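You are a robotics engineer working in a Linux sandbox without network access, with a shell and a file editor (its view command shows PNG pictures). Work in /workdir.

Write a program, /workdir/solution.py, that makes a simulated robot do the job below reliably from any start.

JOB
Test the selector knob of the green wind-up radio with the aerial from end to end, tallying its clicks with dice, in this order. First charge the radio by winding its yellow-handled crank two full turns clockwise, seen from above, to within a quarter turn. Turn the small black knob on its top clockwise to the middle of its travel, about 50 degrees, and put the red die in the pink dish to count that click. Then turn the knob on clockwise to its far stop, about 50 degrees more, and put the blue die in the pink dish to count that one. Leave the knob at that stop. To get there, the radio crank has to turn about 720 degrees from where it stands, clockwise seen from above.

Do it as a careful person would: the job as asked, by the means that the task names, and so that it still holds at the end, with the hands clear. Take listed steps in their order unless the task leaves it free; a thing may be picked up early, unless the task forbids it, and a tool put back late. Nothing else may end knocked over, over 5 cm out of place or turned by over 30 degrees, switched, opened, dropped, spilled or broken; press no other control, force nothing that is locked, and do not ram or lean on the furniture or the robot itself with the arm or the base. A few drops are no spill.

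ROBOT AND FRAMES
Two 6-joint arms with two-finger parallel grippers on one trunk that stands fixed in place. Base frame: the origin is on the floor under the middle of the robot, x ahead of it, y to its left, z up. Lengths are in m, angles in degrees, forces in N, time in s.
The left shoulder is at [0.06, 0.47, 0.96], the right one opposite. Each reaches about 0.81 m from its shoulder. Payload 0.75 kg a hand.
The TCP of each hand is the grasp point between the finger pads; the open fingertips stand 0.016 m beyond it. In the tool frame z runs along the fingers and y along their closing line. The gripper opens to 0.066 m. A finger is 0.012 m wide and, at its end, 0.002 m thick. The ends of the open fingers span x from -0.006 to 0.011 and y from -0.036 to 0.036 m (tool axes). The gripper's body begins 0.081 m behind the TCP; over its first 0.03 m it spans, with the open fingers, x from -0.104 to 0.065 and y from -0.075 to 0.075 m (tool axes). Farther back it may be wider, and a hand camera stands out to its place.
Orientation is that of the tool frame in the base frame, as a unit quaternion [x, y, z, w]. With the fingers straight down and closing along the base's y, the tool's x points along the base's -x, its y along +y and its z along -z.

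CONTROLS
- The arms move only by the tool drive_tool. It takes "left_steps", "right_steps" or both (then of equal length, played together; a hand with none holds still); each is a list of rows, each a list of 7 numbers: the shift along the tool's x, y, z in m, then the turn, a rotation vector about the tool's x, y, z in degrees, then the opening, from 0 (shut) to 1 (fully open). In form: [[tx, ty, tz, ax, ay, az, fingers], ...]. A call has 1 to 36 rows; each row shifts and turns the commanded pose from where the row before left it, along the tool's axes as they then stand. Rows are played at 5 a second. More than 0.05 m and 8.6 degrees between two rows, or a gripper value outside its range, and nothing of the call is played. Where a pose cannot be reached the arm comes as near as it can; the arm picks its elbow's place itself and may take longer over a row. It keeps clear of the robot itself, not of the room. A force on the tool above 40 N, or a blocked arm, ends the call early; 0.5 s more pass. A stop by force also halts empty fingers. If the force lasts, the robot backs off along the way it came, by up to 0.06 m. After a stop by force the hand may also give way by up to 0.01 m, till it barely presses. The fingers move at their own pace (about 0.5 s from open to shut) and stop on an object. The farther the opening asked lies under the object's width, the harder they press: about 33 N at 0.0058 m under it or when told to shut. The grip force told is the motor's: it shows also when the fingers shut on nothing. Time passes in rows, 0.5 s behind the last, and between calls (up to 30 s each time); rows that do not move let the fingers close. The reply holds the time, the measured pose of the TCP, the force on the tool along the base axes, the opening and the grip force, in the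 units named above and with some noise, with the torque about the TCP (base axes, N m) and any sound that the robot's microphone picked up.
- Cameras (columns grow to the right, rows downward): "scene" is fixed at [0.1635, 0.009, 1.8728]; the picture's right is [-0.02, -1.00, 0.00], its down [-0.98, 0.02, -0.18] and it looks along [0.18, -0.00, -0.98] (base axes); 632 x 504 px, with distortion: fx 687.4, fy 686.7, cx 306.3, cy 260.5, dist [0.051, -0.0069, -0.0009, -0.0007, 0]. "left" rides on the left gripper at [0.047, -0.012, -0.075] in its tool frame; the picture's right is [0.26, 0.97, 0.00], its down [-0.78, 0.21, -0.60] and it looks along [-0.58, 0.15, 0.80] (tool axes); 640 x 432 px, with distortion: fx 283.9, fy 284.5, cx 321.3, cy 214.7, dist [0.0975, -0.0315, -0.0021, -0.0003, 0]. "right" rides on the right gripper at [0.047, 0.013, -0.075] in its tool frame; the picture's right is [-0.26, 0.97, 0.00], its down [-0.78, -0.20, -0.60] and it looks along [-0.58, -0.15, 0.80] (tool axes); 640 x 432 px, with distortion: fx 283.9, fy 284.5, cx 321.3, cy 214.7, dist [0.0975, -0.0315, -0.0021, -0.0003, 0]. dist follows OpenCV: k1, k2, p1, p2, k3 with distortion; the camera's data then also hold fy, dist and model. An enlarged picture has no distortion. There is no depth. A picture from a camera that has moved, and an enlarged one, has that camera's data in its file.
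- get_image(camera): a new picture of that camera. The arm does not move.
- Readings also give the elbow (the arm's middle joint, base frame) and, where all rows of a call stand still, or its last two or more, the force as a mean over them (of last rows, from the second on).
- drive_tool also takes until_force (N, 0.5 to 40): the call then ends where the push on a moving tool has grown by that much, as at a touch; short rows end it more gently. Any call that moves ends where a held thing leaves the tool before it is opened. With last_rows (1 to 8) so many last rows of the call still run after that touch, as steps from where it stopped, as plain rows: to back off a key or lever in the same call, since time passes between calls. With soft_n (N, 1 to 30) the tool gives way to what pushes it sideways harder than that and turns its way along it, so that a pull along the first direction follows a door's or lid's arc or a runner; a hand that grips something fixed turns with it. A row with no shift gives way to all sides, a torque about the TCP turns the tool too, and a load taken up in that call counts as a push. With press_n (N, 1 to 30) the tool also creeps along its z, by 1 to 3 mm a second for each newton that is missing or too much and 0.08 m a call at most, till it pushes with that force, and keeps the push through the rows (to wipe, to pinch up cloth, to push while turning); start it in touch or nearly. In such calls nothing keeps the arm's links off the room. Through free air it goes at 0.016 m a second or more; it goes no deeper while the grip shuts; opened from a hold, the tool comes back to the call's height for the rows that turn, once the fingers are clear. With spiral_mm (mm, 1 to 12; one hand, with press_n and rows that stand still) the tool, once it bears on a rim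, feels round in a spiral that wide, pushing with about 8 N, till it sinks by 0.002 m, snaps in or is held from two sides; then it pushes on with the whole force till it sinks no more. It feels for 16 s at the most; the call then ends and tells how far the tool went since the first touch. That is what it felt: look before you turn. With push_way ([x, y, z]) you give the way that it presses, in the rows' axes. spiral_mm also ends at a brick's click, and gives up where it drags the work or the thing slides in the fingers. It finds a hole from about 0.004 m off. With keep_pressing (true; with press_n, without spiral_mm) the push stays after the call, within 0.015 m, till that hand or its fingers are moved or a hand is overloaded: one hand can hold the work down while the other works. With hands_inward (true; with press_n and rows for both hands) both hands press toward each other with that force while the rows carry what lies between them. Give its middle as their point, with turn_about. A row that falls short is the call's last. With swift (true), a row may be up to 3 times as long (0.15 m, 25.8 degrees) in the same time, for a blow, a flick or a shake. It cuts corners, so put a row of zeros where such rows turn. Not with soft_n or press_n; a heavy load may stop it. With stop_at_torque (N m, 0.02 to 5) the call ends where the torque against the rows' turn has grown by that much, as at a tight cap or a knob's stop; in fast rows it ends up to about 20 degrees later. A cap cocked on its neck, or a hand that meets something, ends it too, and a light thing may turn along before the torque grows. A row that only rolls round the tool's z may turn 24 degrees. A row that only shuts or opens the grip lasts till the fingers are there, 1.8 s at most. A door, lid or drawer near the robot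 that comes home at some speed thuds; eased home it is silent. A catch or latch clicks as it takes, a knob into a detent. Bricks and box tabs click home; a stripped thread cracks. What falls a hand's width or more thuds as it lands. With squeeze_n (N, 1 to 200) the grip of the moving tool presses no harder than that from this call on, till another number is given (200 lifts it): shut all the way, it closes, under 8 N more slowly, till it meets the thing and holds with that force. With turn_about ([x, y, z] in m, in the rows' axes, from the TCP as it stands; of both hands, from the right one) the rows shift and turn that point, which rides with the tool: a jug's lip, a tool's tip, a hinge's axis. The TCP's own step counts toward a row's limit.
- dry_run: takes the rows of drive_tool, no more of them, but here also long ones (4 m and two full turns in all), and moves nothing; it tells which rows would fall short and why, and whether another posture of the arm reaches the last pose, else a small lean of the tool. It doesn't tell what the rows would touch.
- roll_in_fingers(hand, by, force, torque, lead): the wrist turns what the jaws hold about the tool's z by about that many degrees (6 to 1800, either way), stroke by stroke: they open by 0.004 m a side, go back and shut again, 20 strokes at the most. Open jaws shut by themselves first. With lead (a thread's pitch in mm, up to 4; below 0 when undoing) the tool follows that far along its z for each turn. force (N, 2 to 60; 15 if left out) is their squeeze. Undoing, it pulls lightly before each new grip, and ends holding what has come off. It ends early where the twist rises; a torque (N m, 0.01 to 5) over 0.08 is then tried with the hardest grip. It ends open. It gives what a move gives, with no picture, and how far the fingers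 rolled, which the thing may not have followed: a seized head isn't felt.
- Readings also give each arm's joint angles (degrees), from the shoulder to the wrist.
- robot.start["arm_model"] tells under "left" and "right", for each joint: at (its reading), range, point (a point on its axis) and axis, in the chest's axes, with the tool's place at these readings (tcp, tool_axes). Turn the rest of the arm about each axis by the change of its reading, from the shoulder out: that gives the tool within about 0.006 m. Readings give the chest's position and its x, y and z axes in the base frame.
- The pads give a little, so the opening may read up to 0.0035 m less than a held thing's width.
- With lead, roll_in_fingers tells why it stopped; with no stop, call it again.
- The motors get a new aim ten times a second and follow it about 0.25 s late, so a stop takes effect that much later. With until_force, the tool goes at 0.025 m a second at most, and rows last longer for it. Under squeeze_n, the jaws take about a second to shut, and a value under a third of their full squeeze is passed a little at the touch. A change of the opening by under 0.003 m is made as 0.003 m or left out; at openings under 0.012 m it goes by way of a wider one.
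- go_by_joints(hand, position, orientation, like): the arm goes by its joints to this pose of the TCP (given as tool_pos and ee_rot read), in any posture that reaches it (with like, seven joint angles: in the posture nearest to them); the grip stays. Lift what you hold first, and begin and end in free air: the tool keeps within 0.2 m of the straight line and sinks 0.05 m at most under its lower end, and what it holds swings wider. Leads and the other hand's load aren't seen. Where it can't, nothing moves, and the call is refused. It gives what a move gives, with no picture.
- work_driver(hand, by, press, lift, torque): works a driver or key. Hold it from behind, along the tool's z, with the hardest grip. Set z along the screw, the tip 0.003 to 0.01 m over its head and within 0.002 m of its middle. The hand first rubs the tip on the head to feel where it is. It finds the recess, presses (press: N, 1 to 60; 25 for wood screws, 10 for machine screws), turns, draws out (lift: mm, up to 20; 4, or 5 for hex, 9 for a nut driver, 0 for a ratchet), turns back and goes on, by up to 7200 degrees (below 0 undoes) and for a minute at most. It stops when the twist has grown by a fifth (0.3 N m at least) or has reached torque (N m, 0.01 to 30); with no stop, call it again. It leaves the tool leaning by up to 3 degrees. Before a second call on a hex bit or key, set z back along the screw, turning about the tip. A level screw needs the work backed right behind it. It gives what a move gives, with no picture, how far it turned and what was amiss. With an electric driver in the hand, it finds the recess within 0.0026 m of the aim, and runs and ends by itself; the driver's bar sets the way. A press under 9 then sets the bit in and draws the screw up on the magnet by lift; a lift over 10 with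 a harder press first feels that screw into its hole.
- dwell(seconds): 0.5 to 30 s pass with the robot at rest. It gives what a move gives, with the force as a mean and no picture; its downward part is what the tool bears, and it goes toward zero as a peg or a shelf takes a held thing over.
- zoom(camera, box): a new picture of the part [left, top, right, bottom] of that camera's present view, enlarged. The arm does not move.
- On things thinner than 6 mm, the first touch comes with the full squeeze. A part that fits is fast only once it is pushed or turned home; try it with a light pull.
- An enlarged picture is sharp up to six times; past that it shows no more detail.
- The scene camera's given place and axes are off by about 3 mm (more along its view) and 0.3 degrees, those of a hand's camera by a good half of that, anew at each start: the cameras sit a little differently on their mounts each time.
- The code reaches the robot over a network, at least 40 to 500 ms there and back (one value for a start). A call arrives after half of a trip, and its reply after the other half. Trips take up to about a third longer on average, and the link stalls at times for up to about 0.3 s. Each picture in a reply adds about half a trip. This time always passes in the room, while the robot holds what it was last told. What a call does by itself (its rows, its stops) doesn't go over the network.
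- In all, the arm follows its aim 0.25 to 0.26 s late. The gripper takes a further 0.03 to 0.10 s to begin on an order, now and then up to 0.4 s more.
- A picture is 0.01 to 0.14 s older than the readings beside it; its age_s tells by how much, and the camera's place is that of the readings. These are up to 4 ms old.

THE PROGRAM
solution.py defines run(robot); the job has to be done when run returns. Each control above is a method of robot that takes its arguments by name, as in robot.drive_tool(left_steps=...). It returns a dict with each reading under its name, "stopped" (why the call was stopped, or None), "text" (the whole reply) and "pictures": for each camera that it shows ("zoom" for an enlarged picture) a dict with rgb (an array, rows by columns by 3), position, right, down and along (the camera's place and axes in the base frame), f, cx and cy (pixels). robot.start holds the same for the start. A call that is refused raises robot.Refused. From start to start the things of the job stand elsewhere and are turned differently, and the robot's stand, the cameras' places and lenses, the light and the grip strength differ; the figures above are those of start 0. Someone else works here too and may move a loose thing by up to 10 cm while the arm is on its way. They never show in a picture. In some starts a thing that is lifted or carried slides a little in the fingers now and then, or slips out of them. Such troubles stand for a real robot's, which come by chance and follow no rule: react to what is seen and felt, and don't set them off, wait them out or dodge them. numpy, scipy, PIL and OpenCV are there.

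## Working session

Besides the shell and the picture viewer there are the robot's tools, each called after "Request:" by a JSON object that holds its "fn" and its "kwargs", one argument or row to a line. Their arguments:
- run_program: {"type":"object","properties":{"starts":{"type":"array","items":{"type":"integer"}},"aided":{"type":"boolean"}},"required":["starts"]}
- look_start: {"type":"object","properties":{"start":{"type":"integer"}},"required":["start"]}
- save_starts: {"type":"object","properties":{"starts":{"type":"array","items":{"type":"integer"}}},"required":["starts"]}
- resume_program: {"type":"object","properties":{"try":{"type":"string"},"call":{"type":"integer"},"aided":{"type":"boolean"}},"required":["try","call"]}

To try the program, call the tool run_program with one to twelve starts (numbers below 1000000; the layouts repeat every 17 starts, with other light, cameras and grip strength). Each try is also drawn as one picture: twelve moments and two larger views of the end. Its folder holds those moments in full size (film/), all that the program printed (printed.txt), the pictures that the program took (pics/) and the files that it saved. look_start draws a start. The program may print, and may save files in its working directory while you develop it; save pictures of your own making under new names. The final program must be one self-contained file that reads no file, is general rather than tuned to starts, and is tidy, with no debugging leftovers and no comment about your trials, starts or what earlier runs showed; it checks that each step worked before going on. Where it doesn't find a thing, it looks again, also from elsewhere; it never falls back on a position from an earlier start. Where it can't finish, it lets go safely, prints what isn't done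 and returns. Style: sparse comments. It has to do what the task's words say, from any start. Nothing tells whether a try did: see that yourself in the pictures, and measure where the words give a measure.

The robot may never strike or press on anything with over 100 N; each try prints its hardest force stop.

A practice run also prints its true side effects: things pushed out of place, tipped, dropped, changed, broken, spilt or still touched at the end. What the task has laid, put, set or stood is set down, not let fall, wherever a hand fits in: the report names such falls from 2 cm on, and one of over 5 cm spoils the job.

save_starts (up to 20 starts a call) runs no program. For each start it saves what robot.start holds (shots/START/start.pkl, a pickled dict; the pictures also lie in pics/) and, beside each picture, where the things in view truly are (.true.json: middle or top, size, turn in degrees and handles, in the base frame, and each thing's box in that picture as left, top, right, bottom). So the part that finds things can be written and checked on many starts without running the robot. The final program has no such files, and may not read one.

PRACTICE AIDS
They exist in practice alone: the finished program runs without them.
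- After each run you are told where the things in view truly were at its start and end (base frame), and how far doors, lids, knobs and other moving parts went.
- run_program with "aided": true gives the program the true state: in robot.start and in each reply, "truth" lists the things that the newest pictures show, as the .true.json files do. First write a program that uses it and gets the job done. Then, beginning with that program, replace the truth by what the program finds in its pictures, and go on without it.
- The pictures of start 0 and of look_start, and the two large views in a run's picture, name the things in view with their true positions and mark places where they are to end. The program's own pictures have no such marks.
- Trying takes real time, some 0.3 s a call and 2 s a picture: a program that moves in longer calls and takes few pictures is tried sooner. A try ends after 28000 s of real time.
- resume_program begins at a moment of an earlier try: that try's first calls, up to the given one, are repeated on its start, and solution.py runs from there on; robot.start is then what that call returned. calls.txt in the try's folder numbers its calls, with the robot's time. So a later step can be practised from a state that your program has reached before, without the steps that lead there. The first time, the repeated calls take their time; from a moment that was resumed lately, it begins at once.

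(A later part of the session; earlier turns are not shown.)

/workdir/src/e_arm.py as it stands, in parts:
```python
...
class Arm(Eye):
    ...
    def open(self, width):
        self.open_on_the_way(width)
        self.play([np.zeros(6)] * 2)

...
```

```bash
cd /workdir && cat src/f_plan.py
```

```text
# ---------------------------------------------------------------- planning

# The gripper's rail, wrist, outrigger and camera as boxes in the tool frame.
HAND_BOXES = np.array([[[-0.032, -0.076, -0.112], [0.032, 0.076, -0.080]],
                       [[-0.035, -0.030, -0.230], [0.035, 0.030, -0.080]],
                       [[-0.112, -0.028, -0.150], [0.000, 0.028, -0.090]],
                       [[0.025, -0.030, -0.100], [0.066, 0.030, -0.068]]])
HAND_CORNERS = np.vstack([lattice(*box.T) for box in HAND_BOXES])
TRUNK_EDGE = lattice((0.125, 0.150, 0.175), np.arange(-0.5, 0.5, 0.015), (0.835,))
PAD = np.array([0.002, 0.0, FINGERTIP - 0.0035])
CAMERA, SIGHT = np.array([0.047, 0.0, -0.075]), np.array([-0.28, 0.0, 0.96])
TOE = np.array([0.0074, 0.0, FINGERTIP])
HOLD_OPENING, RELEASE_OPENING = 0.056, 0.027
CRANK_OPENINGS, KNOB_OPENINGS = (0.036, MAX_OPENING), (0.028, 0.04)
OVER_CRANK, CARRY = 0.042, DISH[2] + 0.013

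Obstacles = namedtuple("Obstacles", "known clutter")


def square_ring(width, length, z, step=0.006):
    xs, ys = (np.linspace(-size / 2, size / 2, int(size / step) + 2) for size in (width, length))
    return np.vstack([lattice(xs, ys[[0, -1]], (z,)), lattice(xs[[0, -1]], ys, (z,))])


def radio_points(radio, touching=None):
    """Points on the radio, without the part that is to be touched."""
    rings = ((0, 0.03), (0, 0.045), (0, 0.06), (0.016, BODY[2]), (0.045, BODY[2]), (0.075, BODY[2]))
    rings = rings[:2] if touching in ("top", "crank") else rings
    points = [square_ring(*BODY[:2] - inset, z, 0.008) for inset, z in rings]
    points.append(lattice(AERIAL[:1], AERIAL[1:2], np.arange(BODY[2], AERIAL[2] + 0.005, 0.005)))
    if touching != "crank":
        points.append(HANDLE_SHAPE[::3] + crank_end(radio["crank"]))
    if touching != "knob":
        points.append(BLADE_SHAPE[::4] @ yaw(radio["knob"]).T + KNOB)
        points.append(DISC_SHAPE[30::2] + KNOB)
    points = np.vstack(points)
    if touching == "knob":
        points = points[(points[:, 2] > BODY[2]) | (np.linalg.norm((points - KNOB)[:, :2], axis=1) > 0.035)]
    return on(radio, points)


def dish_points(dish):
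    return on(dish, np.vstack([square_ring(DISH[0] - inset, DISH[1] - inset, z)
                               for inset, z in ((0, DISH[2] / 2), (0, DISH[2]), (0.008, DISH[2]))]))


def die_points(die):
    return on(die, np.vstack([square_ring(DIE, DIE, z) for z in (DIE / 2, DIE)]))


def hand_points(pose, opening):
    boxes = [lattice(*(np.linspace(low, high, int((high - low) / 0.02) + 2) for low, high in box.T))
             for box in HAND_BOXES]
    fingers = [finger_section(z, opening, side) for z in np.linspace(-0.04, FINGERTIP, 8) for side in (-1, 1)]
    return np.vstack(boxes + fingers) @ pose[1].T + pose[0]


def clearance(pose, opening, points):
    """About how far the hand stays from these points."""
    local = (points - pose[0]) @ pose[1]
    local = local[np.abs(local[:, 1]) < 0.11].T
    x, y, z = np.abs(local[0]), np.abs(local[1]) - opening / 2, local[2]
    back = np.clip(FINGERTIP - z, 0, 0.055)
    gaps = [np.max([0.93 * (x - 0.007 - 0.4 * back), 0.9 * (y - 0.002 - 0.45 * back), -y,
                    z - FINGERTIP, -0.085 - z], axis=0)]
    gaps += [np.maximum(low[:, None] - local, local - high[:, None]).max(0) for low, high in HAND_BOXES]
    return np.min(gaps, initial=0.034)


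def wrist_bend(arm, pose):
    """The angle between forearm and fingers; the wrist swings wildly where it is small."""
    way = backed(pose, arm.hand_length)[0] - arm.shoulder
    droop = np.degrees(np.arccos(min(np.linalg.norm(way) / arm.span, 1)) - np.arctan2(way[2], np.hypot(*way[:2])))
    forearm = (yaw(heading(way)) @ turn([0, droop, 0]))[:, 0]
    return np.degrees(np.arccos(np.clip(forearm @ pose[1][:, 2], -1, 1)))


def strain(arm, poses, opening, obstacles, wanted=0.015):
    """A cost for poses that stretch the arm, wind its wrist or come near things; infinite if they can't be."""
    reach = max(np.linalg.norm(backed(pose, arm.hand_length)[0] - arm.shoulder) for pose in poses)
    roll = max(abs(wrap(heading(pose[1][:, 1]) - 90 - arm.azimuth_to(pose[0]))) for pose in poses)
    if reach > arm.span - 0.012 or roll > 130:
        return np.inf
    gap = min((HAND_CORNERS @ axes[2]).min() + position[2] - TABLE - 0.008 for position, axes in poses)
    gap = min(gap, *(clearance(pose, opening, obstacles.known) for pose in poses))
    if gap < 0.001:
        return np.inf
    clutter = np.clip(1 - min(clearance(pose, opening, obstacles.clutter) for pose in poses) / 0.02, 0, 1.3)
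    bend = min(wrist_bend(arm, pose) for pose in poses)
    return ((max(reach - arm.span + 0.06, 0) / 0.025) ** 2 + (roll / 90) ** 2 + (max(22 - bend, 0) / 10) ** 2
            + 10 * max(1 - gap / wanted, 0) ** 2 + 4 * clutter ** 2)


def ranked(plans):
    """The feasible ones of (cost, ...) tuples, the cheapest first."""
    return sorted((plan for plan in plans if np.isfinite(plan[0])), key=lambda plan: plan[0])


def cheapest(plans, what):
    plans = ranked(plans)
    if not plans:
        raise Failure(f"there is no clear way to {what}")
    return plans[0][1:]


def least_cost(plans):
    return min((plan[0] for plan in plans), default=np.inf)


def holding(point, axes):
    """The pose that has this point between the fingertips."""
    return point - axes @ PAD, axes


def looking_at(point, axes, distance):
    """The pose whose camera sees this point from that far, clear of the fingers."""
    return point - axes @ (CAMERA + distance * SIGHT), axes


def way_in(pose):
    return [backed(pose, distance) for distance in (0, 0.015, 0.035, 0.06, 0.09, 0.13, 0.18)]


def pressing(radio, spot, azimuth, pitch):
    axes = tool_axes(radio["yaw"] + azimuth, pitch)
    return on(radio, spot) - axes @ TOE, axes


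def hold_plans(arm, radio, obstacles):
    """Ways to press both fingertips on the flat of the radio's top, astride the knob."""
    for x, y, pitch, swing in itertools.product((-0.016, -0.01), (0.044, 0.052, 0.058), (43, 50, 57),
                                                (-25, -15, -5, 5)):
        spot = np.array([x, y, BODY[2]])
        azimuth = arm.azimuth_to(on(radio, spot)) + swing - radio["yaw"]
        tips = spot + np.outer((-0.5, 0.5), yaw(azimuth)[:, 1]) * HOLD_OPENING
        margin = (BODY[:2] / 2 - np.abs(tips[:, :2])).min()
        if margin > 0.011:
            pose = pressing(radio, spot, azimuth, pitch)
            cost = strain(arm, [pose] + way_in(raised(pose, 0.012)), HOLD_OPENING, obstacles)
            yield cost + 3 * max(1 - (margin - 0.011) / 0.008, 0) ** 2 + (swing / 40) ** 2 + 30 * y, spot, azimuth, pitch


def at_crank(radio, angle, side, pitch):
    """The pose on the middle of the crank's bar: across it for sides 0 and 2, on its ends for 1 and 3."""
    axes = tool_axes(radio["yaw"] + angle + 90 * side, pitch)
    middle = (crank_end(angle) + PIVOT * [1, 1, 0]) / 2 + BAR_HEIGHT * UP
    return holding(on(radio, middle) + 0.0035 * axes[:, 2], axes)


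def stroke_plans(arm, radio, obstacles, coming_from=None):
    """Ways to turn the hand about the crank's axis, each with room for a quarter turn up to its end."""
    facing = arm.azimuth_to(on(radio, PIVOT))
    for pitch, end in itertools.product((15, 22, 29, 36), range(-50, -9, 8)):
        side, sweep = divmod(radio["yaw"] + radio["crank"] - facing - end - 15, 90)
        side, sweep = int(-side % 4), sweep + 15
        poses = [at_crank(radio, radio["crank"] - sweep + a, side, pitch) for a in np.linspace(max(sweep, 95), 0, 5)]
        high = [raised(pose, OVER_CRANK) for pose in poses]
        high += line(coming_from, high[0])[2::3] if coming_from else []
        cost = strain(arm, poses + high, CRANK_OPENINGS[side % 2], obstacles)
        yield cost + ((pitch - 20) / 20) ** 2 - sweep / 100, sweep, side, pitch


def at_knob(radio, angle, side, pitch, lean):
    """The pose across the knob's blade for side 0, on its ends for 1 and -1."""
    return holding(on(radio, KNOB + 0.0135 * UP), tool_axes(radio["yaw"] + angle + 90 * side, pitch, lean))


def knob_plans(arm, radio, end, obstacles):
    for side, pitch, lean in itertools.product((0, 1, -1), range(10, 51, 8), (-8, -4, 0, 4, 8)):
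        poses = [at_knob(radio, angle, side, pitch, lean) for angle in np.linspace(radio["knob"], end, 5)]
        poses += way_in(poses[0])[2:] + way_in(poses[-1])[2:]
        cost = strain(arm, poses, KNOB_OPENINGS[side % 2], obstacles)
        yield cost + (lean / 8) ** 2 + ((pitch - 15) / 25) ** 2 + 0.3 * abs(side), arm, side, pitch, lean


def at_die(die, azimuth, pitch):
    """The pose on the pair of faces that lies nearest to that azimuth."""
    return holding(on(die, DIE / 2 * UP), tool_axes(azimuth + wrap(die["yaw"] - azimuth, 90), pitch))


def pick_plans(arm, die, obstacles):
    for side, pitch, opening in itertools.product(range(4), range(0, 41, 8), (0.04, 0.03)):
        azimuth = die["yaw"] + 90 * side
        pose = at_die(die, azimuth, pitch)
        cost = strain(arm, way_in(pose) + [raised(pose, CARRY)], opening, obstacles, 0.012)
        yield cost + ((pitch - 16) / 30) ** 2 + 40 * (0.04 - opening), arm, azimuth, pitch, opening


def in_dish(dish, spot, azimuth, pitch):
    return holding(on(dish, spot + (DISH_FLOOR + DIE / 2) * UP), tool_axes(azimuth, pitch))


def place_plans(arm, dish, held_pitch, obstacles, taken):
    """Ways to set a die, taken at that pitch, on a free spot of the dish's floor."""
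    for spot in lattice((-0.02, 0, 0.02), (-0.02, 0, 0.02), (0,)):
        room = min((np.linalg.norm((on(dish, spot) - foot_of(die))[:2]) for die in taken), default=np.inf)
        if room < 0.027:
            continue
        # The first die leaves the middle free for the second.
        liking = 3 * max(1 - (room - 0.027) / 0.015, 0) + (0 if taken else 1.5 - 50 * np.linalg.norm(spot))
        for swing, tilt in itertools.product((-40, -20, 0, 20, 40), (0, 10, 20)):
            azimuth = arm.azimuth_to(foot_of(dish)) + swing
            pose = in_dish(dish, spot, azimuth, held_pitch + tilt)
            poses = [pose, raised(pose, 0.02), raised(pose, CARRY), backed(raised(pose, CARRY), 0.06)]
            cost = strain(arm, poses, RELEASE_OPENING, obstacles, 0.012)
            yield cost + liking + (tilt / 10) ** 2 + (swing / 60) ** 2, spot, azimuth, held_pitch + tilt


def carry_plans(arm, start, end, obstacles):
    """Low ways from one pose to another, straight or bent round what stands between."""
    for dx, dy in itertools.product((0, -0.05, -0.1, -0.15), (0, -0.06, 0.06)):
        middle = (start[0] + end[0]) / 2 + (dx, dy, 0), turn(turn_of(end[1] @ start[1].T) / 2) @ start[1]
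        poses = path(start, middle, end, step=0.015)
        load = min(np.linalg.norm(obstacles.known - pose[0] - pose[1] @ PAD, axis=1).min() for pose in poses)
        cost = strain(arm, poses, DIE, obstacles, 0.02) + 10 * max(1 - load / 0.025, 0) ** 2
        yield cost + 8 * np.hypot(dx, dy), middle
```

```bash
cd /workdir && cat src/g_job.py
```

```text
# ---------------------------------------------------------------- the job

WINDING = 720.0
HOLD_FORCE, CRANK_WEIGHT = 20.0, 6.0
SEARCH_POINTS = [(0.45, 0.10), (0.30, 0.15), (0.57, 0.12), (0.33, -0.08), (0.50, -0.10), (0.38, 0.28), (0.36, -0.22)]


def apart(a, b):
    return np.linalg.norm((a - b)[:2])


def lies_in(dish, foot):
    return np.abs((foot - foot_of(dish)) @ yaw(dish["yaw"]))[:2].max() < DISH[0] / 2 - 0.003


class Job:
    def __init__(self, robot):
        self.robot = robot
        self.scene = Eye(robot, "scene")
        self.left, self.right = self.arms = [Arm(robot, side) for side in ("left", "right")]
        self.things, self.clutter = {}, np.zeros((0, 3))
        self.crank, self.wound = None, 0.0
        # For each die in the dish, where it lies from the dish's middle.
        self.counted = {}

    @property
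    def radio(self):
        return self.things["radio"]

    @property
    def dish(self):
        return self.things["dish"]

    # Finding

    def park(self, but=None):
        for arm in self.arms:
            if arm is not but:
                arm.park()

    def survey(self, *needed):
        self.park()
        view = self.scene.view()
        self.things = {name: find(self.scene) for name, find in FINDERS.items() if name not in self.counted}
        note("survey", self.things)
        for name in needed:
            self.things[name] = self.things[name] or self.search(name)
        self.clutter = find_clutter(view, [self.points(name) for name, thing in self.things.items() if thing])

    def search(self, name):
        self.scene.view()
        thing = FINDERS[name](self.scene)
        for x, y in SEARCH_POINTS:
            if thing:
                break
            arm, point = self.left if y > 0 else self.right, np.array([x, y, TABLE + 0.01])
            self.park(but=arm)
            arm.travel(looking_at(point, tool_axes(arm.azimuth_to(point), 18), 0.36))
            arm.view()
            thing = FINDERS[name](arm)
            note("search", name, thing)
        self.park()
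        if not thing:
            raise Failure(f"the {name} die is not in sight" if name in ("red", "blue") else f"the {name} is not in sight")
        return thing

    def points(self, name, touching=None):
        thing = self.things[name]
        return radio_points(thing, touching) if name == "radio" else (
            dish_points(thing) if name == "dish" else die_points(thing))

    def dice_in_dish(self):
        return [thing_at(foot_of(self.dish) + place, yaw=0.0) for place in self.counted.values()] if self.dish else []

    def obstacles(self, touching=None, also=()):
        points = [self.points(name, touching) for name, thing in self.things.items() if thing and name != touching]
        points += [die_points(die) for die in self.dice_in_dish()]
        return Obstacles(np.vstack([TRUNK_EDGE, *points, *also]), self.clutter)

    def accept_radio(self, arm, radio, offsets, seen):
        if not seen or np.abs(offsets / OFFSET_SPREAD).max() > 3.5:
            raise Failure("the radio is not seen where it was")
        self.things["radio"], arm.offsets, arm.calibrated = radio, offsets, True

    def look_at_radio(self, arm, azimuth, point=0.06 * UP):
        """A view of the whole radio, which also calibrates the arm."""
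        arm.open_on_the_way(MAX_OPENING)
        arm.travel(looking_at(on(self.radio, point), tool_axes(azimuth, 33), 0.28))
        view = arm.view()
        spread = dict(x=0.003, y=0.003, z=0.002, yaw=1.5, crank=4, knob=4)
        fits = [arm.align(view, radio_parts, self.radio, spread, (0.02, 0.012, 0.007, 0.004, 0.002),
                          3 if arm.calibrated else 1, (waist, 0, 0, 0, wrist, 0))
                for waist, wrist in itertools.product(*(((0,), (0,)) if arm.calibrated else ((0, -2, 2), (0, -4, 4))))]
        radio, support, offsets = max(fits, key=lambda f: 2 * f[1]["body"] + f[1]["handle"] + f[1]["blade"])
        note("look", arm.side, support, offsets, radio)
        self.accept_radio(arm, radio, offsets, support["body"] > 0.5 and max(support["handle"], support["disc"]) > 0.5)

    def sight_radio(self, arm, part):
        """A near view, which sets the hand right against that part."""
        view, radio = arm.view(), self.radio
        spread = dict(x=0.003, y=0.003, z=0.001, yaw=2, **(dict(crank=10) if part == "handle" else dict(knob=2)))
        for _ in range(2):
            radio, support, offsets = arm.align(view, radio_parts, radio, spread, (0.012, 0.007, 0.004, 0.002), 4)
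            if support[part] > 0.55:
                break
            radio = dict(self.radio, crank=crank_angle(view, self.radio) or self.radio["crank"])
        note("sight", arm.side, support, offsets, radio)
        self.accept_radio(arm, radio, offsets, support[part] > 0.55)

    def approach(self, arm, goal, part, tolerance=0.0012):
        """Go in along the fingers to goal(), a pose on the radio, looking on the way."""
        arm.move(backed(goal(), 0.1), backed(goal(), 0.03))
        self.sight_radio(arm, part)
        arm.settle(backed(goal(), 0.02), 0.004, 2)
        arm.settle(goal(), tolerance, 2)

    # Winding

    def still_to_wind(self):
        if self.crank is not None:
            self.wound += wrap(self.crank - self.radio["crank"])
        self.crank = self.radio["crank"]
        return WINDING - self.wound

    def plan_hold(self):
        plans = []
        for cost, *hold in ranked(hold_plans(self.left, self.radio, self.obstacles("top")))[:24:3]:
            obstacles = self.obstacles("crank", [hand_points(pressing(self.radio, *hold), HOLD_OPENING)])
            strokes = [least_cost(stroke_plans(self.right, dict(self.radio, crank=a), obstacles)) for a in (0, 90)]
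            plans.append((cost + max(strokes), *hold))
        return cheapest(plans, "hold the radio")

    def hold_radio(self):
        arm, (spot, azimuth, pitch) = self.left, self.plan_hold()
        note("hold", spot * 1000, azimuth, pitch)

        def above(height=0.01):
            return raised(pressing(self.radio, spot, azimuth, pitch), height)

        self.look_at_radio(arm, self.radio["yaw"] + azimuth)
        arm.open_on_the_way(HOLD_OPENING)
        self.approach(arm, above, "blade", 0.002)
        self.sight_radio(arm, "blade")
        arm.settle(above(0.002), 0.002, 3)
        for share in (0.35, 0.7, 1.0):
            arm.exert(-share * HOLD_FORCE * UP)
            note("press", (arm.pose[0] - above(0)[0]) * 1000, arm.force)
            if arm.off(above(0)) > 0.014:
                raise Failure("the fingers slid on the radio's top")
        if arm.force[2] < 0.7 * HOLD_FORCE:
            raise Failure("the radio is not held down")

    def stroke(self, sweep, side, pitch):
        """Twist the crank by its bar, which does not shove the radio as a push on the handle does."""
        arm, opening, width = self.right, CRANK_OPENINGS[side % 2], (BAR_WIDTH, BAR_LENGTH)[side % 2]

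        def at(turned=0.0):
            return at_crank(self.radio, self.radio["crank"] - turned, side, pitch)

        arm.open_on_the_way(opening)
        arm.move(raised(at(), OVER_CRANK))
        self.sight_radio(arm, "handle")
        arm.settle(raised(at(), OVER_CRANK - 0.005), 0.006, 2)
        arm.move(raised(at(), 0.01), step=0.015)
        arm.settle(at(), 0.002, 3)
        arm.grip(40, width - 0.004, width + 0.008, "the crank")
        poses = [at(turned) for turned in np.linspace(0, sweep, int(sweep / 6) + 2)]
        arm.follow(poses, [-min(i / 3, 1) * CRANK_WEIGHT * UP for i in range(1, len(poses) + 1)])
        note("stroke", sweep, side, pitch, (arm.pose[0] - poses[-1][0]) * 1000, arm.width * 1000, arm.force, arm.aim[5] - arm.joints[5])
        self.things["radio"] = dict(self.radio, crank=self.radio["crank"] - sweep + 4)
        arm.relax()
        arm.open(opening)
        arm.move(raised(arm.pose, OVER_CRANK), step=0.015)
        self.sight_radio(arm, "handle")

    def wind(self):
        self.survey("radio")
        if self.still_to_wind() < 25:
            return
        self.hold_radio()
        arm, held_at = self.right, self.radio
        self.look_at_radio(arm, arm.azimuth_to(foot_of(self.radio)) + 15)
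        for _ in range(20):
            rest = self.still_to_wind()
            if rest < 15:
                note("wound", self.wound)
                return self.let_go()
            if apart(foot_of(self.radio), foot_of(held_at)) > 0.02 or abs(self.radio["yaw"] - held_at["yaw"]) > 10:
                raise Failure("the radio slid from under the hand that holds it")
            obstacles = self.obstacles("crank", [hand_points(self.left.pose, HOLD_OPENING)])
            sweep, side, pitch = cheapest(stroke_plans(arm, self.radio, obstacles, arm.pose), "the crank")
            self.stroke(min(sweep, rest + 4), side, pitch)
        raise Failure("the crank does not follow the hand")

    # The knob

    def read_knob(self, arm):
        self.look_at_radio(arm, arm.azimuth_to(on(self.radio, KNOB)), KNOB * [0.7, 0.7, 1.1])
        view = arm.closeup(on(self.radio, KNOB + 0.01 * UP), 0.03)
        radio, _ = fit(view, radio_parts, self.radio, dict(x=0.002, y=0.002, z=0.001), (0.003, 0.002))
        radio, support = fit(view, radio_parts, dict(radio, knob=knob_angle(view, radio)),
                             dict(x=0.001, y=0.001, z=0.001, knob=8), (0.002, 0.0015, 0.001))
        note("knob", support, radio["knob"])
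        if support["blade"] < 0.55:
            raise Failure("the knob cannot be made out")
        self.things["radio"] = radio
        return radio["knob"]

    def twist_knob(self, arm, end):
        _, side, pitch, lean = cheapest(knob_plans(arm, self.radio, end, self.obstacles("knob")), "the knob")
        opening, width = KNOB_OPENINGS[side % 2], BLADE[1 - side % 2]

        def at(angle=None):
            return at_knob(self.radio, self.radio["knob"] if angle is None else angle, side, pitch, lean)

        arm.open_on_the_way(opening)
        self.approach(arm, at, "blade")
        self.sight_radio(arm, "blade")
        arm.settle(at())
        arm.grip(15, width - 0.004, width + 0.008, "the knob")
        note("twist", arm.side, side, pitch, lean, arm.width * 1000)
        angles = np.linspace(self.radio["knob"], end, int(abs(self.radio["knob"] - end) / 3) + 3)[1:]
        for part in np.array_split(angles, 2):
            arm.follow([at(a) for a in part], [-2 * UP] * len(part))
            note("   ", (arm.pose[0] - at(part[-1])[0]) * 1000, arm.width * 1000)
        arm.relax()
        arm.open(opening)
        self.things["radio"] = dict(self.radio, knob=max(end, KNOB_OFF - 2 * CLICK))
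        arm.move(backed(arm.pose, 0.04), step=0.01)

    def turn_knob(self, clicks):
        """To the middle with one click; with two, until it has been pressed against its stop."""
        self.survey("radio")
        target, to_stop = KNOB_OFF - clicks * CLICK, clicks == 2
        obstacles = self.obstacles("knob")
        arm = cheapest((p for a in self.arms for p in knob_plans(a, self.radio, target - 5, obstacles)), "the knob")[0]
        for twists in range(4):
            miss = self.read_knob(arm) - target
            if abs(miss) < 6 and (twists or not to_stop):
                return
            self.twist_knob(arm, target - (8 if to_stop else 2 * np.sign(miss)))
        raise Failure("the knob does not follow the hand")

    # The dice

    def plan_pick(self, colour):
        obstacles, plans = self.obstacles(colour), []
        for arm in self.arms:
            picks = ranked(pick_plans(arm, self.things[colour], obstacles))
            places = {pitch: least_cost(place_plans(arm, self.dish, pitch, obstacles, self.dice_in_dish()))
                      for pitch in {pick[3] for pick in picks}}
            plans += [(pick[0] + places[pick[3]], *pick[1:]) for pick in picks]
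        return cheapest(plans, f"take the {colour} die to the dish")

    def sight_die(self, arm, colour, within):
        expected = foot_of(self.things[colour])
        feet = sorted(die_patches(arm.view(), colour), key=lambda foot: apart(foot, expected))
        for foot in [foot for foot in feet if apart(foot, expected) < within][:1] + [expected]:
            die, support = fit_die(arm, foot, colour)
            note("die", (foot_of(die) - expected) * 1000, wrap(die["yaw"] - self.things[colour]["yaw"], 90), support)
            if support:
                self.things[colour] = die
                return
        raise Failure(f"the {colour} die is not seen where it was")

    def pick(self, arm, colour, azimuth, pitch, opening):
        def grasp():
            return at_die(self.things[colour], azimuth, pitch)

        arm.open_on_the_way(opening)
        arm.travel(backed(grasp(), 0.085))
        self.sight_die(arm, colour, 0.025)
        arm.move(backed(grasp(), 0.05), backed(grasp(), 0.025))
        self.sight_die(arm, colour, 0.015)
        arm.settle(backed(grasp(), 0.02), 0.003, 2)
        arm.settle(grasp(), 0.0015)
        arm.grip(20, 0.013, 0.021, f"the {colour} die")
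        note("grip", (arm.pose[0] - grasp()[0]) * 1000, arm.width * 1000)
        position, axes = arm.pose
        arm.held = (on(self.things[colour], 1.15 * DIE_SHAPE) - position) @ axes

    def carry(self, arm, *poses):
        arm.move(*poses, step=0.015)
        if arm.width < 0.012:
            raise Failure("the die slipped out")

    def sight_dish(self, arm):
        """Set the dish's place right from above it. Tells whether it was where expected."""
        dish, support = fit(arm.view(), dish_parts, self.dish, dict(x=0.006, y=0.006, z=0.003, yaw=4),
                            (0.014, 0.008, 0.004, 0.002))
        note("dish", (foot_of(dish) - foot_of(self.dish)) * 1000, dish["yaw"] - self.dish["yaw"], support)
        if support["dish"] < 0.5:
            self.scene.view()
            self.things["dish"] = find_dish(self.scene) or self.dish
            return False
        self.things["dish"] = dish
        return True

    def deliver(self, arm, colour, held_pitch):
        self.carry(arm, raised(arm.pose, CARRY))
        for _ in range(3):
            obstacles = self.obstacles(colour)
            spot, azimuth, pitch = cheapest(place_plans(arm, self.dish, held_pitch, obstacles, self.dice_in_dish()),
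                                            "the dish")
            over = raised(in_dish(self.dish, spot, azimuth, pitch), CARRY)
            self.carry(arm, *cheapest(carry_plans(arm, arm.pose, over, obstacles), "the dish"), over)
            if self.sight_dish(arm):
                break
        else:
            raise Failure("the dish is not seen where it was")
        down = in_dish(self.dish, spot, azimuth, pitch)
        note("place", spot * 1000, azimuth, pitch, arm.width * 1000)
        self.carry(arm, raised(down, CARRY - 0.005), raised(down, 0.01))
        arm.follow(line(arm.pose, raised(down, -0.002), 0.004), itertools.repeat(-1.5 * UP))
        note("down", (arm.pose[0] - down[0]) * 1000, arm.width * 1000)
        arm.relax()
        arm.open(RELEASE_OPENING)
        arm.move(raised(down, CARRY), backed(raised(down, CARRY), 0.07), step=0.012)

    def check_dish(self, arm):
        """Note which dice lie in the dish."""
        view, self.counted = arm.view(), {}
        for colour in ("red", "blue"):
            feet = [foot for foot in die_patches(view, colour) if lies_in(self.dish, foot)]
            if feet:
                self.counted[colour] = (feet[0] - foot_of(self.dish)) * [1, 1, 0] + DISH_FLOOR * UP
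        note("counted", {c: p * 1000 for c, p in self.counted.items()})

    def count(self, colour):
        if colour in self.counted:
            return
        self.survey("radio", "dish", colour)
        die = foot_of(self.things[colour])
        if lies_in(self.dish, die):
            self.counted[colour] = (die - foot_of(self.dish)) * [1, 1, 0] + DISH_FLOOR * UP
            return
        arm, azimuth, pitch, opening = self.plan_pick(colour)
        note("pick", arm.side, wrap(azimuth), pitch, opening)
        self.pick(arm, colour, azimuth, pitch, opening)
        taken_at = arm.pose
        try:
            self.deliver(arm, colour, pitch)
        except Failure:
            if arm.held is not None and arm.width > 0.012:
                arm.move(raised(arm.pose, max(taken_at[0][2] + CARRY - arm.pose[0][2], 0)),
                         raised(taken_at, CARRY), taken_at, step=0.015)
            raise
        self.check_dish(arm)
        if colour not in self.counted:
            raise Failure(f"the {colour} die is not seen in the dish")

    # Ending a step

    def let_go(self):
        for arm in reversed(self.arms):
            if arm.pose[0][2] < CRUISE - 0.1:
                arm.relax()
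                if arm.opening == 0:
                    arm.open(arm.width + 0.016)
                arm.move(raised(arm.pose, OVER_CRANK), step=0.012)
            arm.park()

    def attempt(self, step, *arguments, tries=5):
        """Each step looks at how things stand and does what is left, so it can be begun again."""
        for left in reversed(range(tries)):
            try:
                return step(*arguments)
            except (Failure, self.robot.Refused) as failure:
                note("FAILURE", str(failure))
                for arm in self.arms:
                    arm.aim_known = False
                for _ in range(3):
                    with suppress(Failure, self.robot.Refused):
                        self.let_go()
                        break
                if not left:
                    raise Failure(failure) from failure


def run(robot):
    job = Job(robot)
    steps = [("wind the crank two turns", job.wind),
             ("turn the knob to the middle", job.turn_knob, 1),
             ("put the red die in the dish", job.count, "red"),
             ("turn the knob to its far stop", job.turn_knob, 2),
             ("put the blue die in the dish", job.count, "blue"),
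             ("see that the red die is still in the dish", job.count, "red"),
             ("take the hands clear", job.park)]
    for number, (_, step, *arguments) in enumerate(steps):
        try:
            job.attempt(step, *arguments)
        except Failure as failure:
            print(f"Stopped, as {failure}. Not done: " + "; ".join(name for name, *_ in steps[number:]) + ".")
            return
    print("Done.")
```

```bash
cd /workdir && cat dev/wrap.py dev/build.sh dev/ed.py dev/load.py dev/rv.py dev/sm.py dev/replay.py dev/sv.py; ls runs | tail -20; ls shots; ls shots/2 shots/2/pics
```

```text
def _fmt(v):
        if 'yaw' in v and 'x' in v: return '(' + ' '.join(f'{v[k]*1000:.0f}' for k in 'xyz') + ' ' + ' '.join(f'{k[0]}{v[k]:.1f}' for k in ('yaw', 'crank', 'knob') if k in v) + ')'
        return '{' + ' '.join(f'{str(k)[:2]}:{_fmt(x)}' for k, x in v.items()) + '}'
    if isinstance(v, (np.ndarray, list, tuple)): return '[' + ' '.join(f'{x:.1f}' if isinstance(x, float) else _fmt(x) for x in v) + ']'
    if isinstance(v, float): return f'{v:.2f}' if abs(v) < 1.01 else f'{v:.1f}'
    return str(v)
_notes = []
def note(*a): _notes.append(f'#{len(_log)-1} ' + ' '.join(_fmt(x) for x in a))
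_log = [None]
class _Rec:
    def __init__(s, robot): s.r = robot; s.start = robot.start; s.Refused = robot.Refused; _log[0] = ('start', {}, robot.start)
    def __getattr__(s, n):
        def f(**k):
            r = getattr(s.r, n)(**k); _log.append((n, k, r))
            T = {t['name']: t for t in r.get('truth', [])} if n == 'drive_tool' else {}
            if 'radio crank' in T and 'wind-up radio mode dial' in T:
                c, d = T['radio crank'], T['wind-up radio mode dial']; v = np.array(d['pivot']) - c['pivot']
                now = np.array([c['pivot'][0]*1000, c['pivot'][1]*1000, heading(v) - 98.33, c['now'], d['now']])
                if np.abs(now - _last.get('r', 0)).max() > 1.5: _last['r'] = now; note('TRUE', now)
            extra = [l for l in r['text'].split('\n') if any(w in l.lower() for w in ('sound', 'heard', 'click', 'thud', 'micro'))]
            if extra: note('SOUND', extra)
            return r
        return f
_last = {}
_run = run
def run(robot):
    import pickle
    try: _run(_Rec(robot))
    except Exception as e:
        import traceback; note('CRASH', traceback.format_exc()); print('CRASH', repr(e)[:200])
    finally:
        pickle.dump(_log, open('log.pkl', 'wb')); open('notes.txt', 'w').write('\n'.join(_notes) + '\n')
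cd /workdir; cat src/*.py dev/wrap.py > solution.py; python3 -c "import solution"
def sub(f,a,b,n=1):
    s=open(f).read(); assert s.count(a)>=1,(f,a); open(f,'w').write(s.replace(a,b) if n==0 else s.replace(a,b,n))
def between(f,a,b,new):
    s=open(f).read(); i=s.index(a); j=s.index(b,i); open(f,'w').write(s[:i]+new+s[j:])
A,B,C,D,E_,F,G=['/workdir/src/'+n for n in('a_head.py','b_shapes.py','c_fit.py','d_find.py','e_arm.py','f_plan.py','g_job.py')]
import pickle,sys,json,glob,time
exec(''.join(open(f).read() for f in sorted(glob.glob('src/*.py'))))
np.set_printoptions(precision=4, suppress=True, linewidth=160)
def draw(view,parts,w=470):
    im=view.rgb.clip(0,255).astype(np.uint8)[:,:,::-1].copy()
    for n,p in parts.items():
        px=view.project(p[0]); o=outline(px)[0]
        cv2.polylines(im,[np.int32(px[o].clip(-9999,9999)*16)],True,(255,255,0),1,cv2.LINE_AA,4)
    return cv2.resize(im,(w,int(w*.75)),interpolation=cv2.INTER_AREA)
def sheet(ims,cols=4):
    ims=list(ims)
    while len(ims)%cols: ims.append(ims[0]*0)
    cv2.imwrite('dev/s.png',np.vstack([np.hstack(ims[i:i+cols]) for i in range(0,len(ims),cols)]))
class Fake:
    def __init__(s,p): s.p=p; s.n=0
    def get_image(s,camera): return {'pictures':{camera:s.p}}
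    def zoom(s,camera,box):
        s.n+=1; v=View(s.p); k=v.size[0]/(box[2]-box[0]); K=np.vstack([np.c_[np.diag(v.focal),v.centre],[0,0,1]])
        N=np.array([[v.focal[0]*k,0,(v.centre[0]-box[0])*k],[0,v.focal[0]*k,(v.centre[1]-box[1])*k],[0,0,1]])
        m=cv2.initUndistortRectifyMap(K,s.p['dist'],None,N,tuple(v.size),cv2.CV_32FC1)
        q={a:s.p[a] for a in('position','right','down','along')}; q.update(f=N[0,0],cx=N[0,2],cy=N[1,2],rgb=cv2.remap(s.p['rgb'],*m,cv2.INTER_CUBIC))
        return {'pictures':{'zoom':q}}
exec(open('dev/load.py').read())
ims=[]
for run,ns in (('016_start2',None),('016_start1',None)):
    L=pickle.load(open(f'runs/{run}/log.pkl','rb'))
    idx=[i for i,l in enumerate(L) if l[0]=='get_image'][:4]
    for n in (idx[0],idx[2],idx[3]):
        cam=L[n][1]['camera']; whole=View(L[n][2]['pictures'][cam])
        G=radio_guesses(whole); print(run,n,cam,whole.gains,[(foot_of(g),g['yaw'],g['crank']) for g in G],[(f,round(s,2)) for f,s in blobs(whole,'yellow',HANDLE_SHAPE,.1) if .25<s<2])
        im=whole.rgb.clip(0,255).astype(np.uint8)[:,:,::-1].copy()
        ims.append(cv2.resize(im,(470,352)))
        if L[n+1][0]=='zoom' and G:
            view=View(L[n+1][2]['pictures']['zoom'],whole.gains); spread=dict(x=0.01, y=0.01, z=.002 if cam=='scene' else .006, yaw=5, crank=8)
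            radio, support = fit(view, radio_parts, G[0], spread, (0.012, 0.008, 0.005, 0.003)); print('   ',radio,support)
            radio["knob"] = knob_angle(view, radio)
            radio, support = fit(view, radio_parts, radio, dict(spread, knob=8), (0.002, 0.0015)); print('   ',support)
            ims.append(draw(view,radio_parts(radio)))
        else: ims.append(cv2.resize((np.dstack([whole.mask('yellow')*0,whole.mask('green'),whole.mask('yellow')])*255).astype(np.uint8),(470,352)))
sheet(ims,4)
import sys,glob,re,pickle,numpy as np
pat=sys.argv[1]
for d in sorted(glob.glob(f'runs/{pat}_*'),key=lambda d:int(d.split('start')[1])):
    N=open(d+'/notes.txt').read().split('\n'); print('==',d,open(d+'/printed.txt').read().strip()[:200])
    tr=[l for l in N if ' TRUE' in l]
    if tr: print('  true',tr[0].split('TRUE')[1],'->',tr[-1].split('TRUE')[1])
    pr=[l.split('press')[1] for l in N if ' press ' in l]; print('  press',pr[2:3],'knob',[l.split()[-1] for l in N if ' knob {' in l],'twist',[l.split('twist ')[1] for l in N if 'twist' in l])
    print('  '+' '.join(l.split(' ',1)[1].replace('.0 ',' ') for l in N if re.match(r'#\d+ (pick|grip|down|counted) ',l)))
    for l in N:
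        if re.match(r'#\d+ (FAILURE|CRASH|search|SOUND)',l) or 'None' in l: print('  !',l[:230])
    L=pickle.load(open(d+'/log.pkl','rb'))
    f=[max(np.linalg.norm(r[s+'_contact_force']) for s in('left','right')) if 'left_contact_force' in r else 0 for _,_,r in L]
    print('  maxF',round(max(f)),'at',int(np.argmax(f)),'stops',[(i,r['stopped'][:70]) for i,(_,_,r) in enumerate(L) if r.get('stopped')])
import pickle,sys,gc,numpy as np
class Halt(BaseException): pass
class Refused(Exception): pass
def replay(run,upto,src=None):
    """Job as it stands when call upto+1 is about to be made; also the state just before call upto returns."""
    L=pickle.load(open(run+'/log.pkl','rb')); g={}
    code=src or open(run+'/solution.py').read()
    exec(code,g); jobs=[]
    J=g['Job']; init=J.__init__
    def ini(s,r): jobs.append(s); init(s,r)
    J.__init__=ini
    class R:
        start=L[0][2]; n=0
        def __getattr__(s,n):
            def f(**k):
                s.n+=1
                assert L[s.n][0]==n,(s.n,n,L[s.n][0])
                if s.n>=upto: raise Halt
                return L[s.n][2]
            return f
    R.Refused=Refused
    try: g['_run'](R())
    except Halt: pass
    return jobs[0],g,L
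def state(job):
    d={k:v for k,v in job.__dict__.items() if k not in('robot','scene','left','right','arms')}
    arms=[{k:v for k,v in a.__dict__.items() if k not in('robot','whole')} for a in job.arms]
    return d,arms
exec(open('dev/load.py').read())
L=pickle.load(open('runs/012_start0/log.pkl','rb'))
ims=[]
for n0 in (209,228,266,285):
    while L[n0][0]!='get_image': n0+=1
    whole=View(L[n0][2]['pictures']['scene']); print(n0,whole.gains)
    n=n0+1
    class E:
        level_spread=.002
        def closeup(s,p,r): return s.v
    e=E()
    foot=[p for p in blobs(whole,'pink',DISH_SHAPE,.015) if .4<p[1]<1.5]; print(' pink',foot)
    v=View(L[n+2][2]['pictures']['zoom'],whole.gains)
    for a in (0,30,60):
        d,s=fit(v,dish_parts,thing_at(foot[0][0],yaw=a),dict(x=0.01, y=0.01, z=.002, yaw=20),(0.02, 0.012, 0.006, 0.003, 0.002)); print('  dish',a,foot_of(d),d['yaw'],s)
    ims.append(draw(v,dish_parts(d)))
    print(' blue',die_patches(whole,'blue'))
    while L[n][0]=='zoom':
        v=View(L[n][2]['pictures']['zoom'],whole.gains); c=v.on_level(v.size/2,TABLE+.009)
        if apart(c,np.array([.341,.103,0]))<.01:
            d,s=best_fit(v,die_parts,thing_at(die_patches(whole,'blue')[0],colour='blue'),'yaw',(0,30,60),dict(x=0.005, y=0.005, z=.002, yaw=20), (0.005, 0.003, 0.002, 0.0015)); print('  die',foot_of(d),d['yaw'],s,looks_like_die(v,d)); ims.append(draw(v,die_parts(d)))
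        n+=1
sheet(ims,4)
005_start6
006_start13
007_start13
008_start13
009_start13
010_start0
010_start13
011_start0
011_start13
012_start0
013_start0
014_start0
015_start0
015_start9
016_start1
016_start14
016_start2
016_start5
016_start6
016_start8
0
1
10
11
12
13
14
15
16
2
3
4
5
6
7
8
9
shots/2:
pics
start.pkl

shots/2/pics:
000_left.json
000_left.png
000_left.true.json
000_right.json
000_right.png
000_right.true.json
000_scene.json
000_scene.png
000_scene.true.json
```

Request:
{"fn": "save_starts", "kwargs": {
  "starts": [17,18,19,20,21,22,23,24,25,26,27,28,29,30,31,32,33,34,35,36]
}}

```text
shots/17: start.pkl, pics/000_scene.true.json, pics/000_right.true.json, pics/000_left.true.json
shots/18: start.pkl, pics/000_scene.true.json, pics/000_right.true.json, pics/000_left.true.json
shots/19: start.pkl, pics/000_scene.true.json, pics/000_right.true.json, pics/000_left.true.json
shots/20: start.pkl, pics/000_scene.true.json, pics/000_right.true.json, pics/000_left.true.json
shots/21: start.pkl, pics/000_scene.true.json, pics/000_right.true.json, pics/000_left.true.json
shots/22: start.pkl, pics/000_scene.true.json, pics/000_right.true.json, pics/000_left.true.json
shots/23: start.pkl, pics/000_scene.true.json, pics/000_right.true.json, pics/000_left.true.json
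shots/24: start.pkl, pics/000_scene.true.json, pics/000_right.true.json, pics/000_left.true.json
shots/25: start.pkl, pics/000_scene.true.json, pics/000_right.true.json, pics/000_left.true.json
shots/26: start.pkl, pics/000_scene.true.json, pics/000_right.true.json, pics/000_left.true.json
shots/27: start.pkl, pics/000_scene.true.json, pics/000_right.true.json, pics/000_left.true.json
shots/28: start.pkl, pics/000_scene.true.json, pics/000_right.true.json, pics/000_left.true.json
shots/29: start.pkl, pics/000_scene.true.json, pics/000_right.true.json, pics/000_left.true.json
shots/30: start.pkl, pics/000_scene.true.json, pics/000_right.true.json, pics/000_left.true.json
shots/31: start.pkl, pics/000_scene.true.json, pics/000_right.true.json, pics/000_left.true.json
shots/32: start.pkl, pics/000_scene.true.json, pics/000_right.true.json, pics/000_left.true.json
shots/33: start.pkl, pics/000_scene.true.json, pics/000_right.true.json, pics/000_left.true.json
shots/34: start.pkl, pics/000_scene.true.json, pics/000_right.true.json, pics/000_left.true.json
shots/35: start.pkl, pics/000_scene.true.json, pics/000_right.true.json, pics/000_left.true.json
shots/36: start.pkl, pics/000_scene.true.json, pics/000_right.true.json, pics/000_left.true.json
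```

Request:
{"fn": "save_starts", "kwargs": {
  "starts": [37,38,39,40,41,42,43,44,45,46,47,48,49,50,51,52,53,54,55,56]
}}

```text
shots/37: start.pkl, pics/000_scene.true.json, pics/000_right.true.json, pics/000_left.true.json
shots/38: start.pkl, pics/000_scene.true.json, pics/000_right.true.json, pics/000_left.true.json
shots/39: start.pkl, pics/000_scene.true.json, pics/000_right.true.json, pics/000_left.true.json
shots/40: start.pkl, pics/000_scene.true.json, pics/000_right.true.json, pics/000_left.true.json
shots/41: start.pkl, pics/000_scene.true.json, pics/000_right.true.json, pics/000_left.true.json
shots/42: start.pkl, pics/000_scene.true.json, pics/000_right.true.json, pics/000_left.true.json
shots/43: start.pkl, pics/000_scene.true.json, pics/000_right.true.json, pics/000_left.true.json
shots/44: start.pkl, pics/000_scene.true.json, pics/000_right.true.json, pics/000_left.true.json
shots/45: start.pkl, pics/000_scene.true.json, pics/000_right.true.json, pics/000_left.true.json
shots/46: start.pkl, pics/000_scene.true.json, pics/000_right.true.json, pics/000_left.true.json
shots/47: start.pkl, pics/000_scene.true.json, pics/000_right.true.json, pics/000_left.true.json
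shots/48: start.pkl, pics/000_scene.true.json, pics/000_right.true.json, pics/000_left.true.json
shots/49: start.pkl, pics/000_scene.true.json, pics/000_right.true.json, pics/000_left.true.json
shots/50: start.pkl, pics/000_scene.true.json, pics/000_right.true.json, pics/000_left.true.json
shots/51: start.pkl, pics/000_scene.true.json, pics/000_right.true.json, pics/000_left.true.json
shots/52: start.pkl, pics/000_scene.true.json, pics/000_right.true.json, pics/000_left.true.json
shots/53: start.pkl, pics/000_scene.true.json, pics/000_right.true.json, pics/000_left.true.json
shots/54: start.pkl, pics/000_scene.true.json, pics/000_right.true.json, pics/000_left.true.json
shots/55: start.pkl, pics/000_scene.true.json, pics/000_right.true.json, pics/000_left.true.json
shots/56: start.pkl, pics/000_scene.true.json, pics/000_right.true.json, pics/000_left.true.json
```

Request:
{"fn": "save_starts", "kwargs": {
  "starts": [57,58,59,60,61,62,63,64,65,66,67,68,69,70,71,72,73,74,75,76]
}}

```text
shots/57: start.pkl, pics/000_scene.true.json, pics/000_right.true.json, pics/000_left.true.json
shots/58: start.pkl, pics/000_scene.true.json, pics/000_right.true.json, pics/000_left.true.json
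shots/59: start.pkl, pics/000_scene.true.json, pics/000_right.true.json, pics/000_left.true.json
shots/60: start.pkl, pics/000_scene.true.json, pics/000_right.true.json, pics/000_left.true.json
shots/61: start.pkl, pics/000_scene.true.json, pics/000_right.true.json, pics/000_left.true.json
shots/62: start.pkl, pics/000_scene.true.json, pics/000_right.true.json, pics/000_left.true.json
shots/63: start.pkl, pics/000_scene.true.json, pics/000_right.true.json, pics/000_left.true.json
shots/64: start.pkl, pics/000_scene.true.json, pics/000_right.true.json, pics/000_left.true.json
shots/65: start.pkl, pics/000_scene.true.json, pics/000_right.true.json, pics/000_left.true.json
shots/66: start.pkl, pics/000_scene.true.json, pics/000_right.true.json, pics/000_left.true.json
shots/67: start.pkl, pics/000_scene.true.json, pics/000_right.true.json, pics/000_left.true.json
shots/68: start.pkl, pics/000_scene.true.json, pics/000_right.true.json, pics/000_left.true.json
shots/69: start.pkl, pics/000_scene.true.json, pics/000_right.true.json, pics/000_left.true.json
shots/70: start.pkl, pics/000_scene.true.json, pics/000_right.true.json, pics/000_left.true.json
shots/71: start.pkl, pics/000_scene.true.json, pics/000_right.true.json, pics/000_left.true.json
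shots/72: start.pkl, pics/000_scene.true.json, pics/000_right.true.json, pics/000_left.true.json
shots/73: start.pkl, pics/000_scene.true.json, pics/000_right.true.json, pics/000_left.true.json
shots/74: start.pkl, pics/000_scene.true.json, pics/000_right.true.json, pics/000_left.true.json
shots/75: start.pkl, pics/000_scene.true.json, pics/000_right.true.json, pics/000_left.true.json
shots/76: start.pkl, pics/000_scene.true.json, pics/000_right.true.json, pics/000_left.true.json
```

```bash
cd /workdir && cat dev/tfind.py; python3 -c "
import json
for t in json.load(open('shots/2/pics/000_scene.true.json')) if isinstance(json.load(open('shots/2/pics/000_scene.true.json')),list) else json.load(open('shots/2/pics/000_scene.true.json'))['things']: print(str(t)[:330])"
```

```text
exec(open('dev/load.py').read())
for st in sorted(int(d.split('/')[1]) for d in glob.glob('shots/*')):
    d=pickle.load(open(f'shots/{st}/start.pkl','rb')); T=json.load(open(f'shots/{st}/pics/000_scene.true.json'))['things']
    F=Fake(d['pictures']['scene']); eye=Eye(F,'scene'); t0=time.time()
    g=lambda n:[t for t in T if t['name']==n]
    out=f'{st:4d}'
    r=find_radio(eye)
    out+=' radio '+('NONE' if r is None else f"{np.round((on(r,PIVOT)-g('radio crank')[0]['pivot'])*1000)} {r['yaw']:.1f} {r['crank']:.0f} {r['knob']:.0f}")
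    for nm,th,t in [('dish',find_dish(eye),g('sweet dish')[0]),('red',find_die(eye,'red'),g('number die')[0]),('blue',find_die(eye,'blue'),g('number die')[-1])]:
        out+=f' {nm} '+('NONE' if th is None else f"{np.round((foot_of(th)-[*t['centre'][:2],.75])*1000)} {wrap(th['yaw']-t['yaw'],90):.0f}")
    print(out,F.n,round(time.time()-t0,1))
{'name': 'radio crank', 'centre': [0.55, -0.155, 0.843], 'handles': [[0.55, -0.165, 0.853]], 'moves': 'turns', 'axis': [0.0, 0.0, -1.0], 'pivot': [0.55, -0.13, 0.82], 'now': 0.0, 'shut_open': [0.0, 360.0], 'box': [108, 254, 137, 296]}
{'name': 'wind-up radio mode dial', 'centre': [0.538, -0.048, 0.829], 'handles': [[0.538, -0.048, 0.834]], 'moves': 'turns', 'axis': [0.0, 0.0, -1.0], 'pivot': [0.538, -0.048, 0.82], 'now': 0.0, 'shut_open': [0.0, 100.0], 'box': [167, 290, 186, 312]}
{'name': 'number die', 'centre': [0.426, 0.041, 0.759], 'size': [0.018, 0.018, 0.018], 'yaw': -17.0, 'tilt': 0, 'foot_top_z': [0.75, 0.768], 'box': [289, 343, 308, 363]}
{'name': 'sweet dish', 'centre': [0.576, 0.103, 0.765], 'size': [0.1, 0.1, 0.03], 'yaw': 131.0, 'tilt': 0, 'foot_top_z': [0.75, 0.78], 'box': [166, 372, 285, 452]}
{'name': 'number die', 'centre': [0.315, 0.103, 0.759], 'size': [0.018, 0.018, 0.018], 'yaw': -88.0, 'tilt': 0, 'foot_top_z': [0.75, 0.768], 'box': [386, 332, 405, 352]}
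{'name': 'tag printer print button', 'centre': [0.574, 0.252, 0.788], 'handles': [[0.574, 0.252, 0.792]], 'moves': 'slides', 'axis': [0.0, 0.0, -1.0], 'now': -0.0, 'shut_open': [0.0, 0.003], 'box': [318, 433, 365, 465]}
{'name': 'plastic drawer tag', 'centre': [0.52, 0.29, 0.753], 'size': [0.056, 0.026, 0.006], 'yaw': -90.0, 'tilt': 0, 'foot_top_z': [0.75, 0.756], 'box': [388, 459, 454, 498]}
{'name': 'wind-up radio', 'centre': [0.55, -0.1, 0.85], 'size': [0.17, 0.11, 0.2], 'yaw': -90.0, 'tilt': 0, 'foot_top_z': [0.75, 0.95], 'box': [73, 210, 225, 376]}
```

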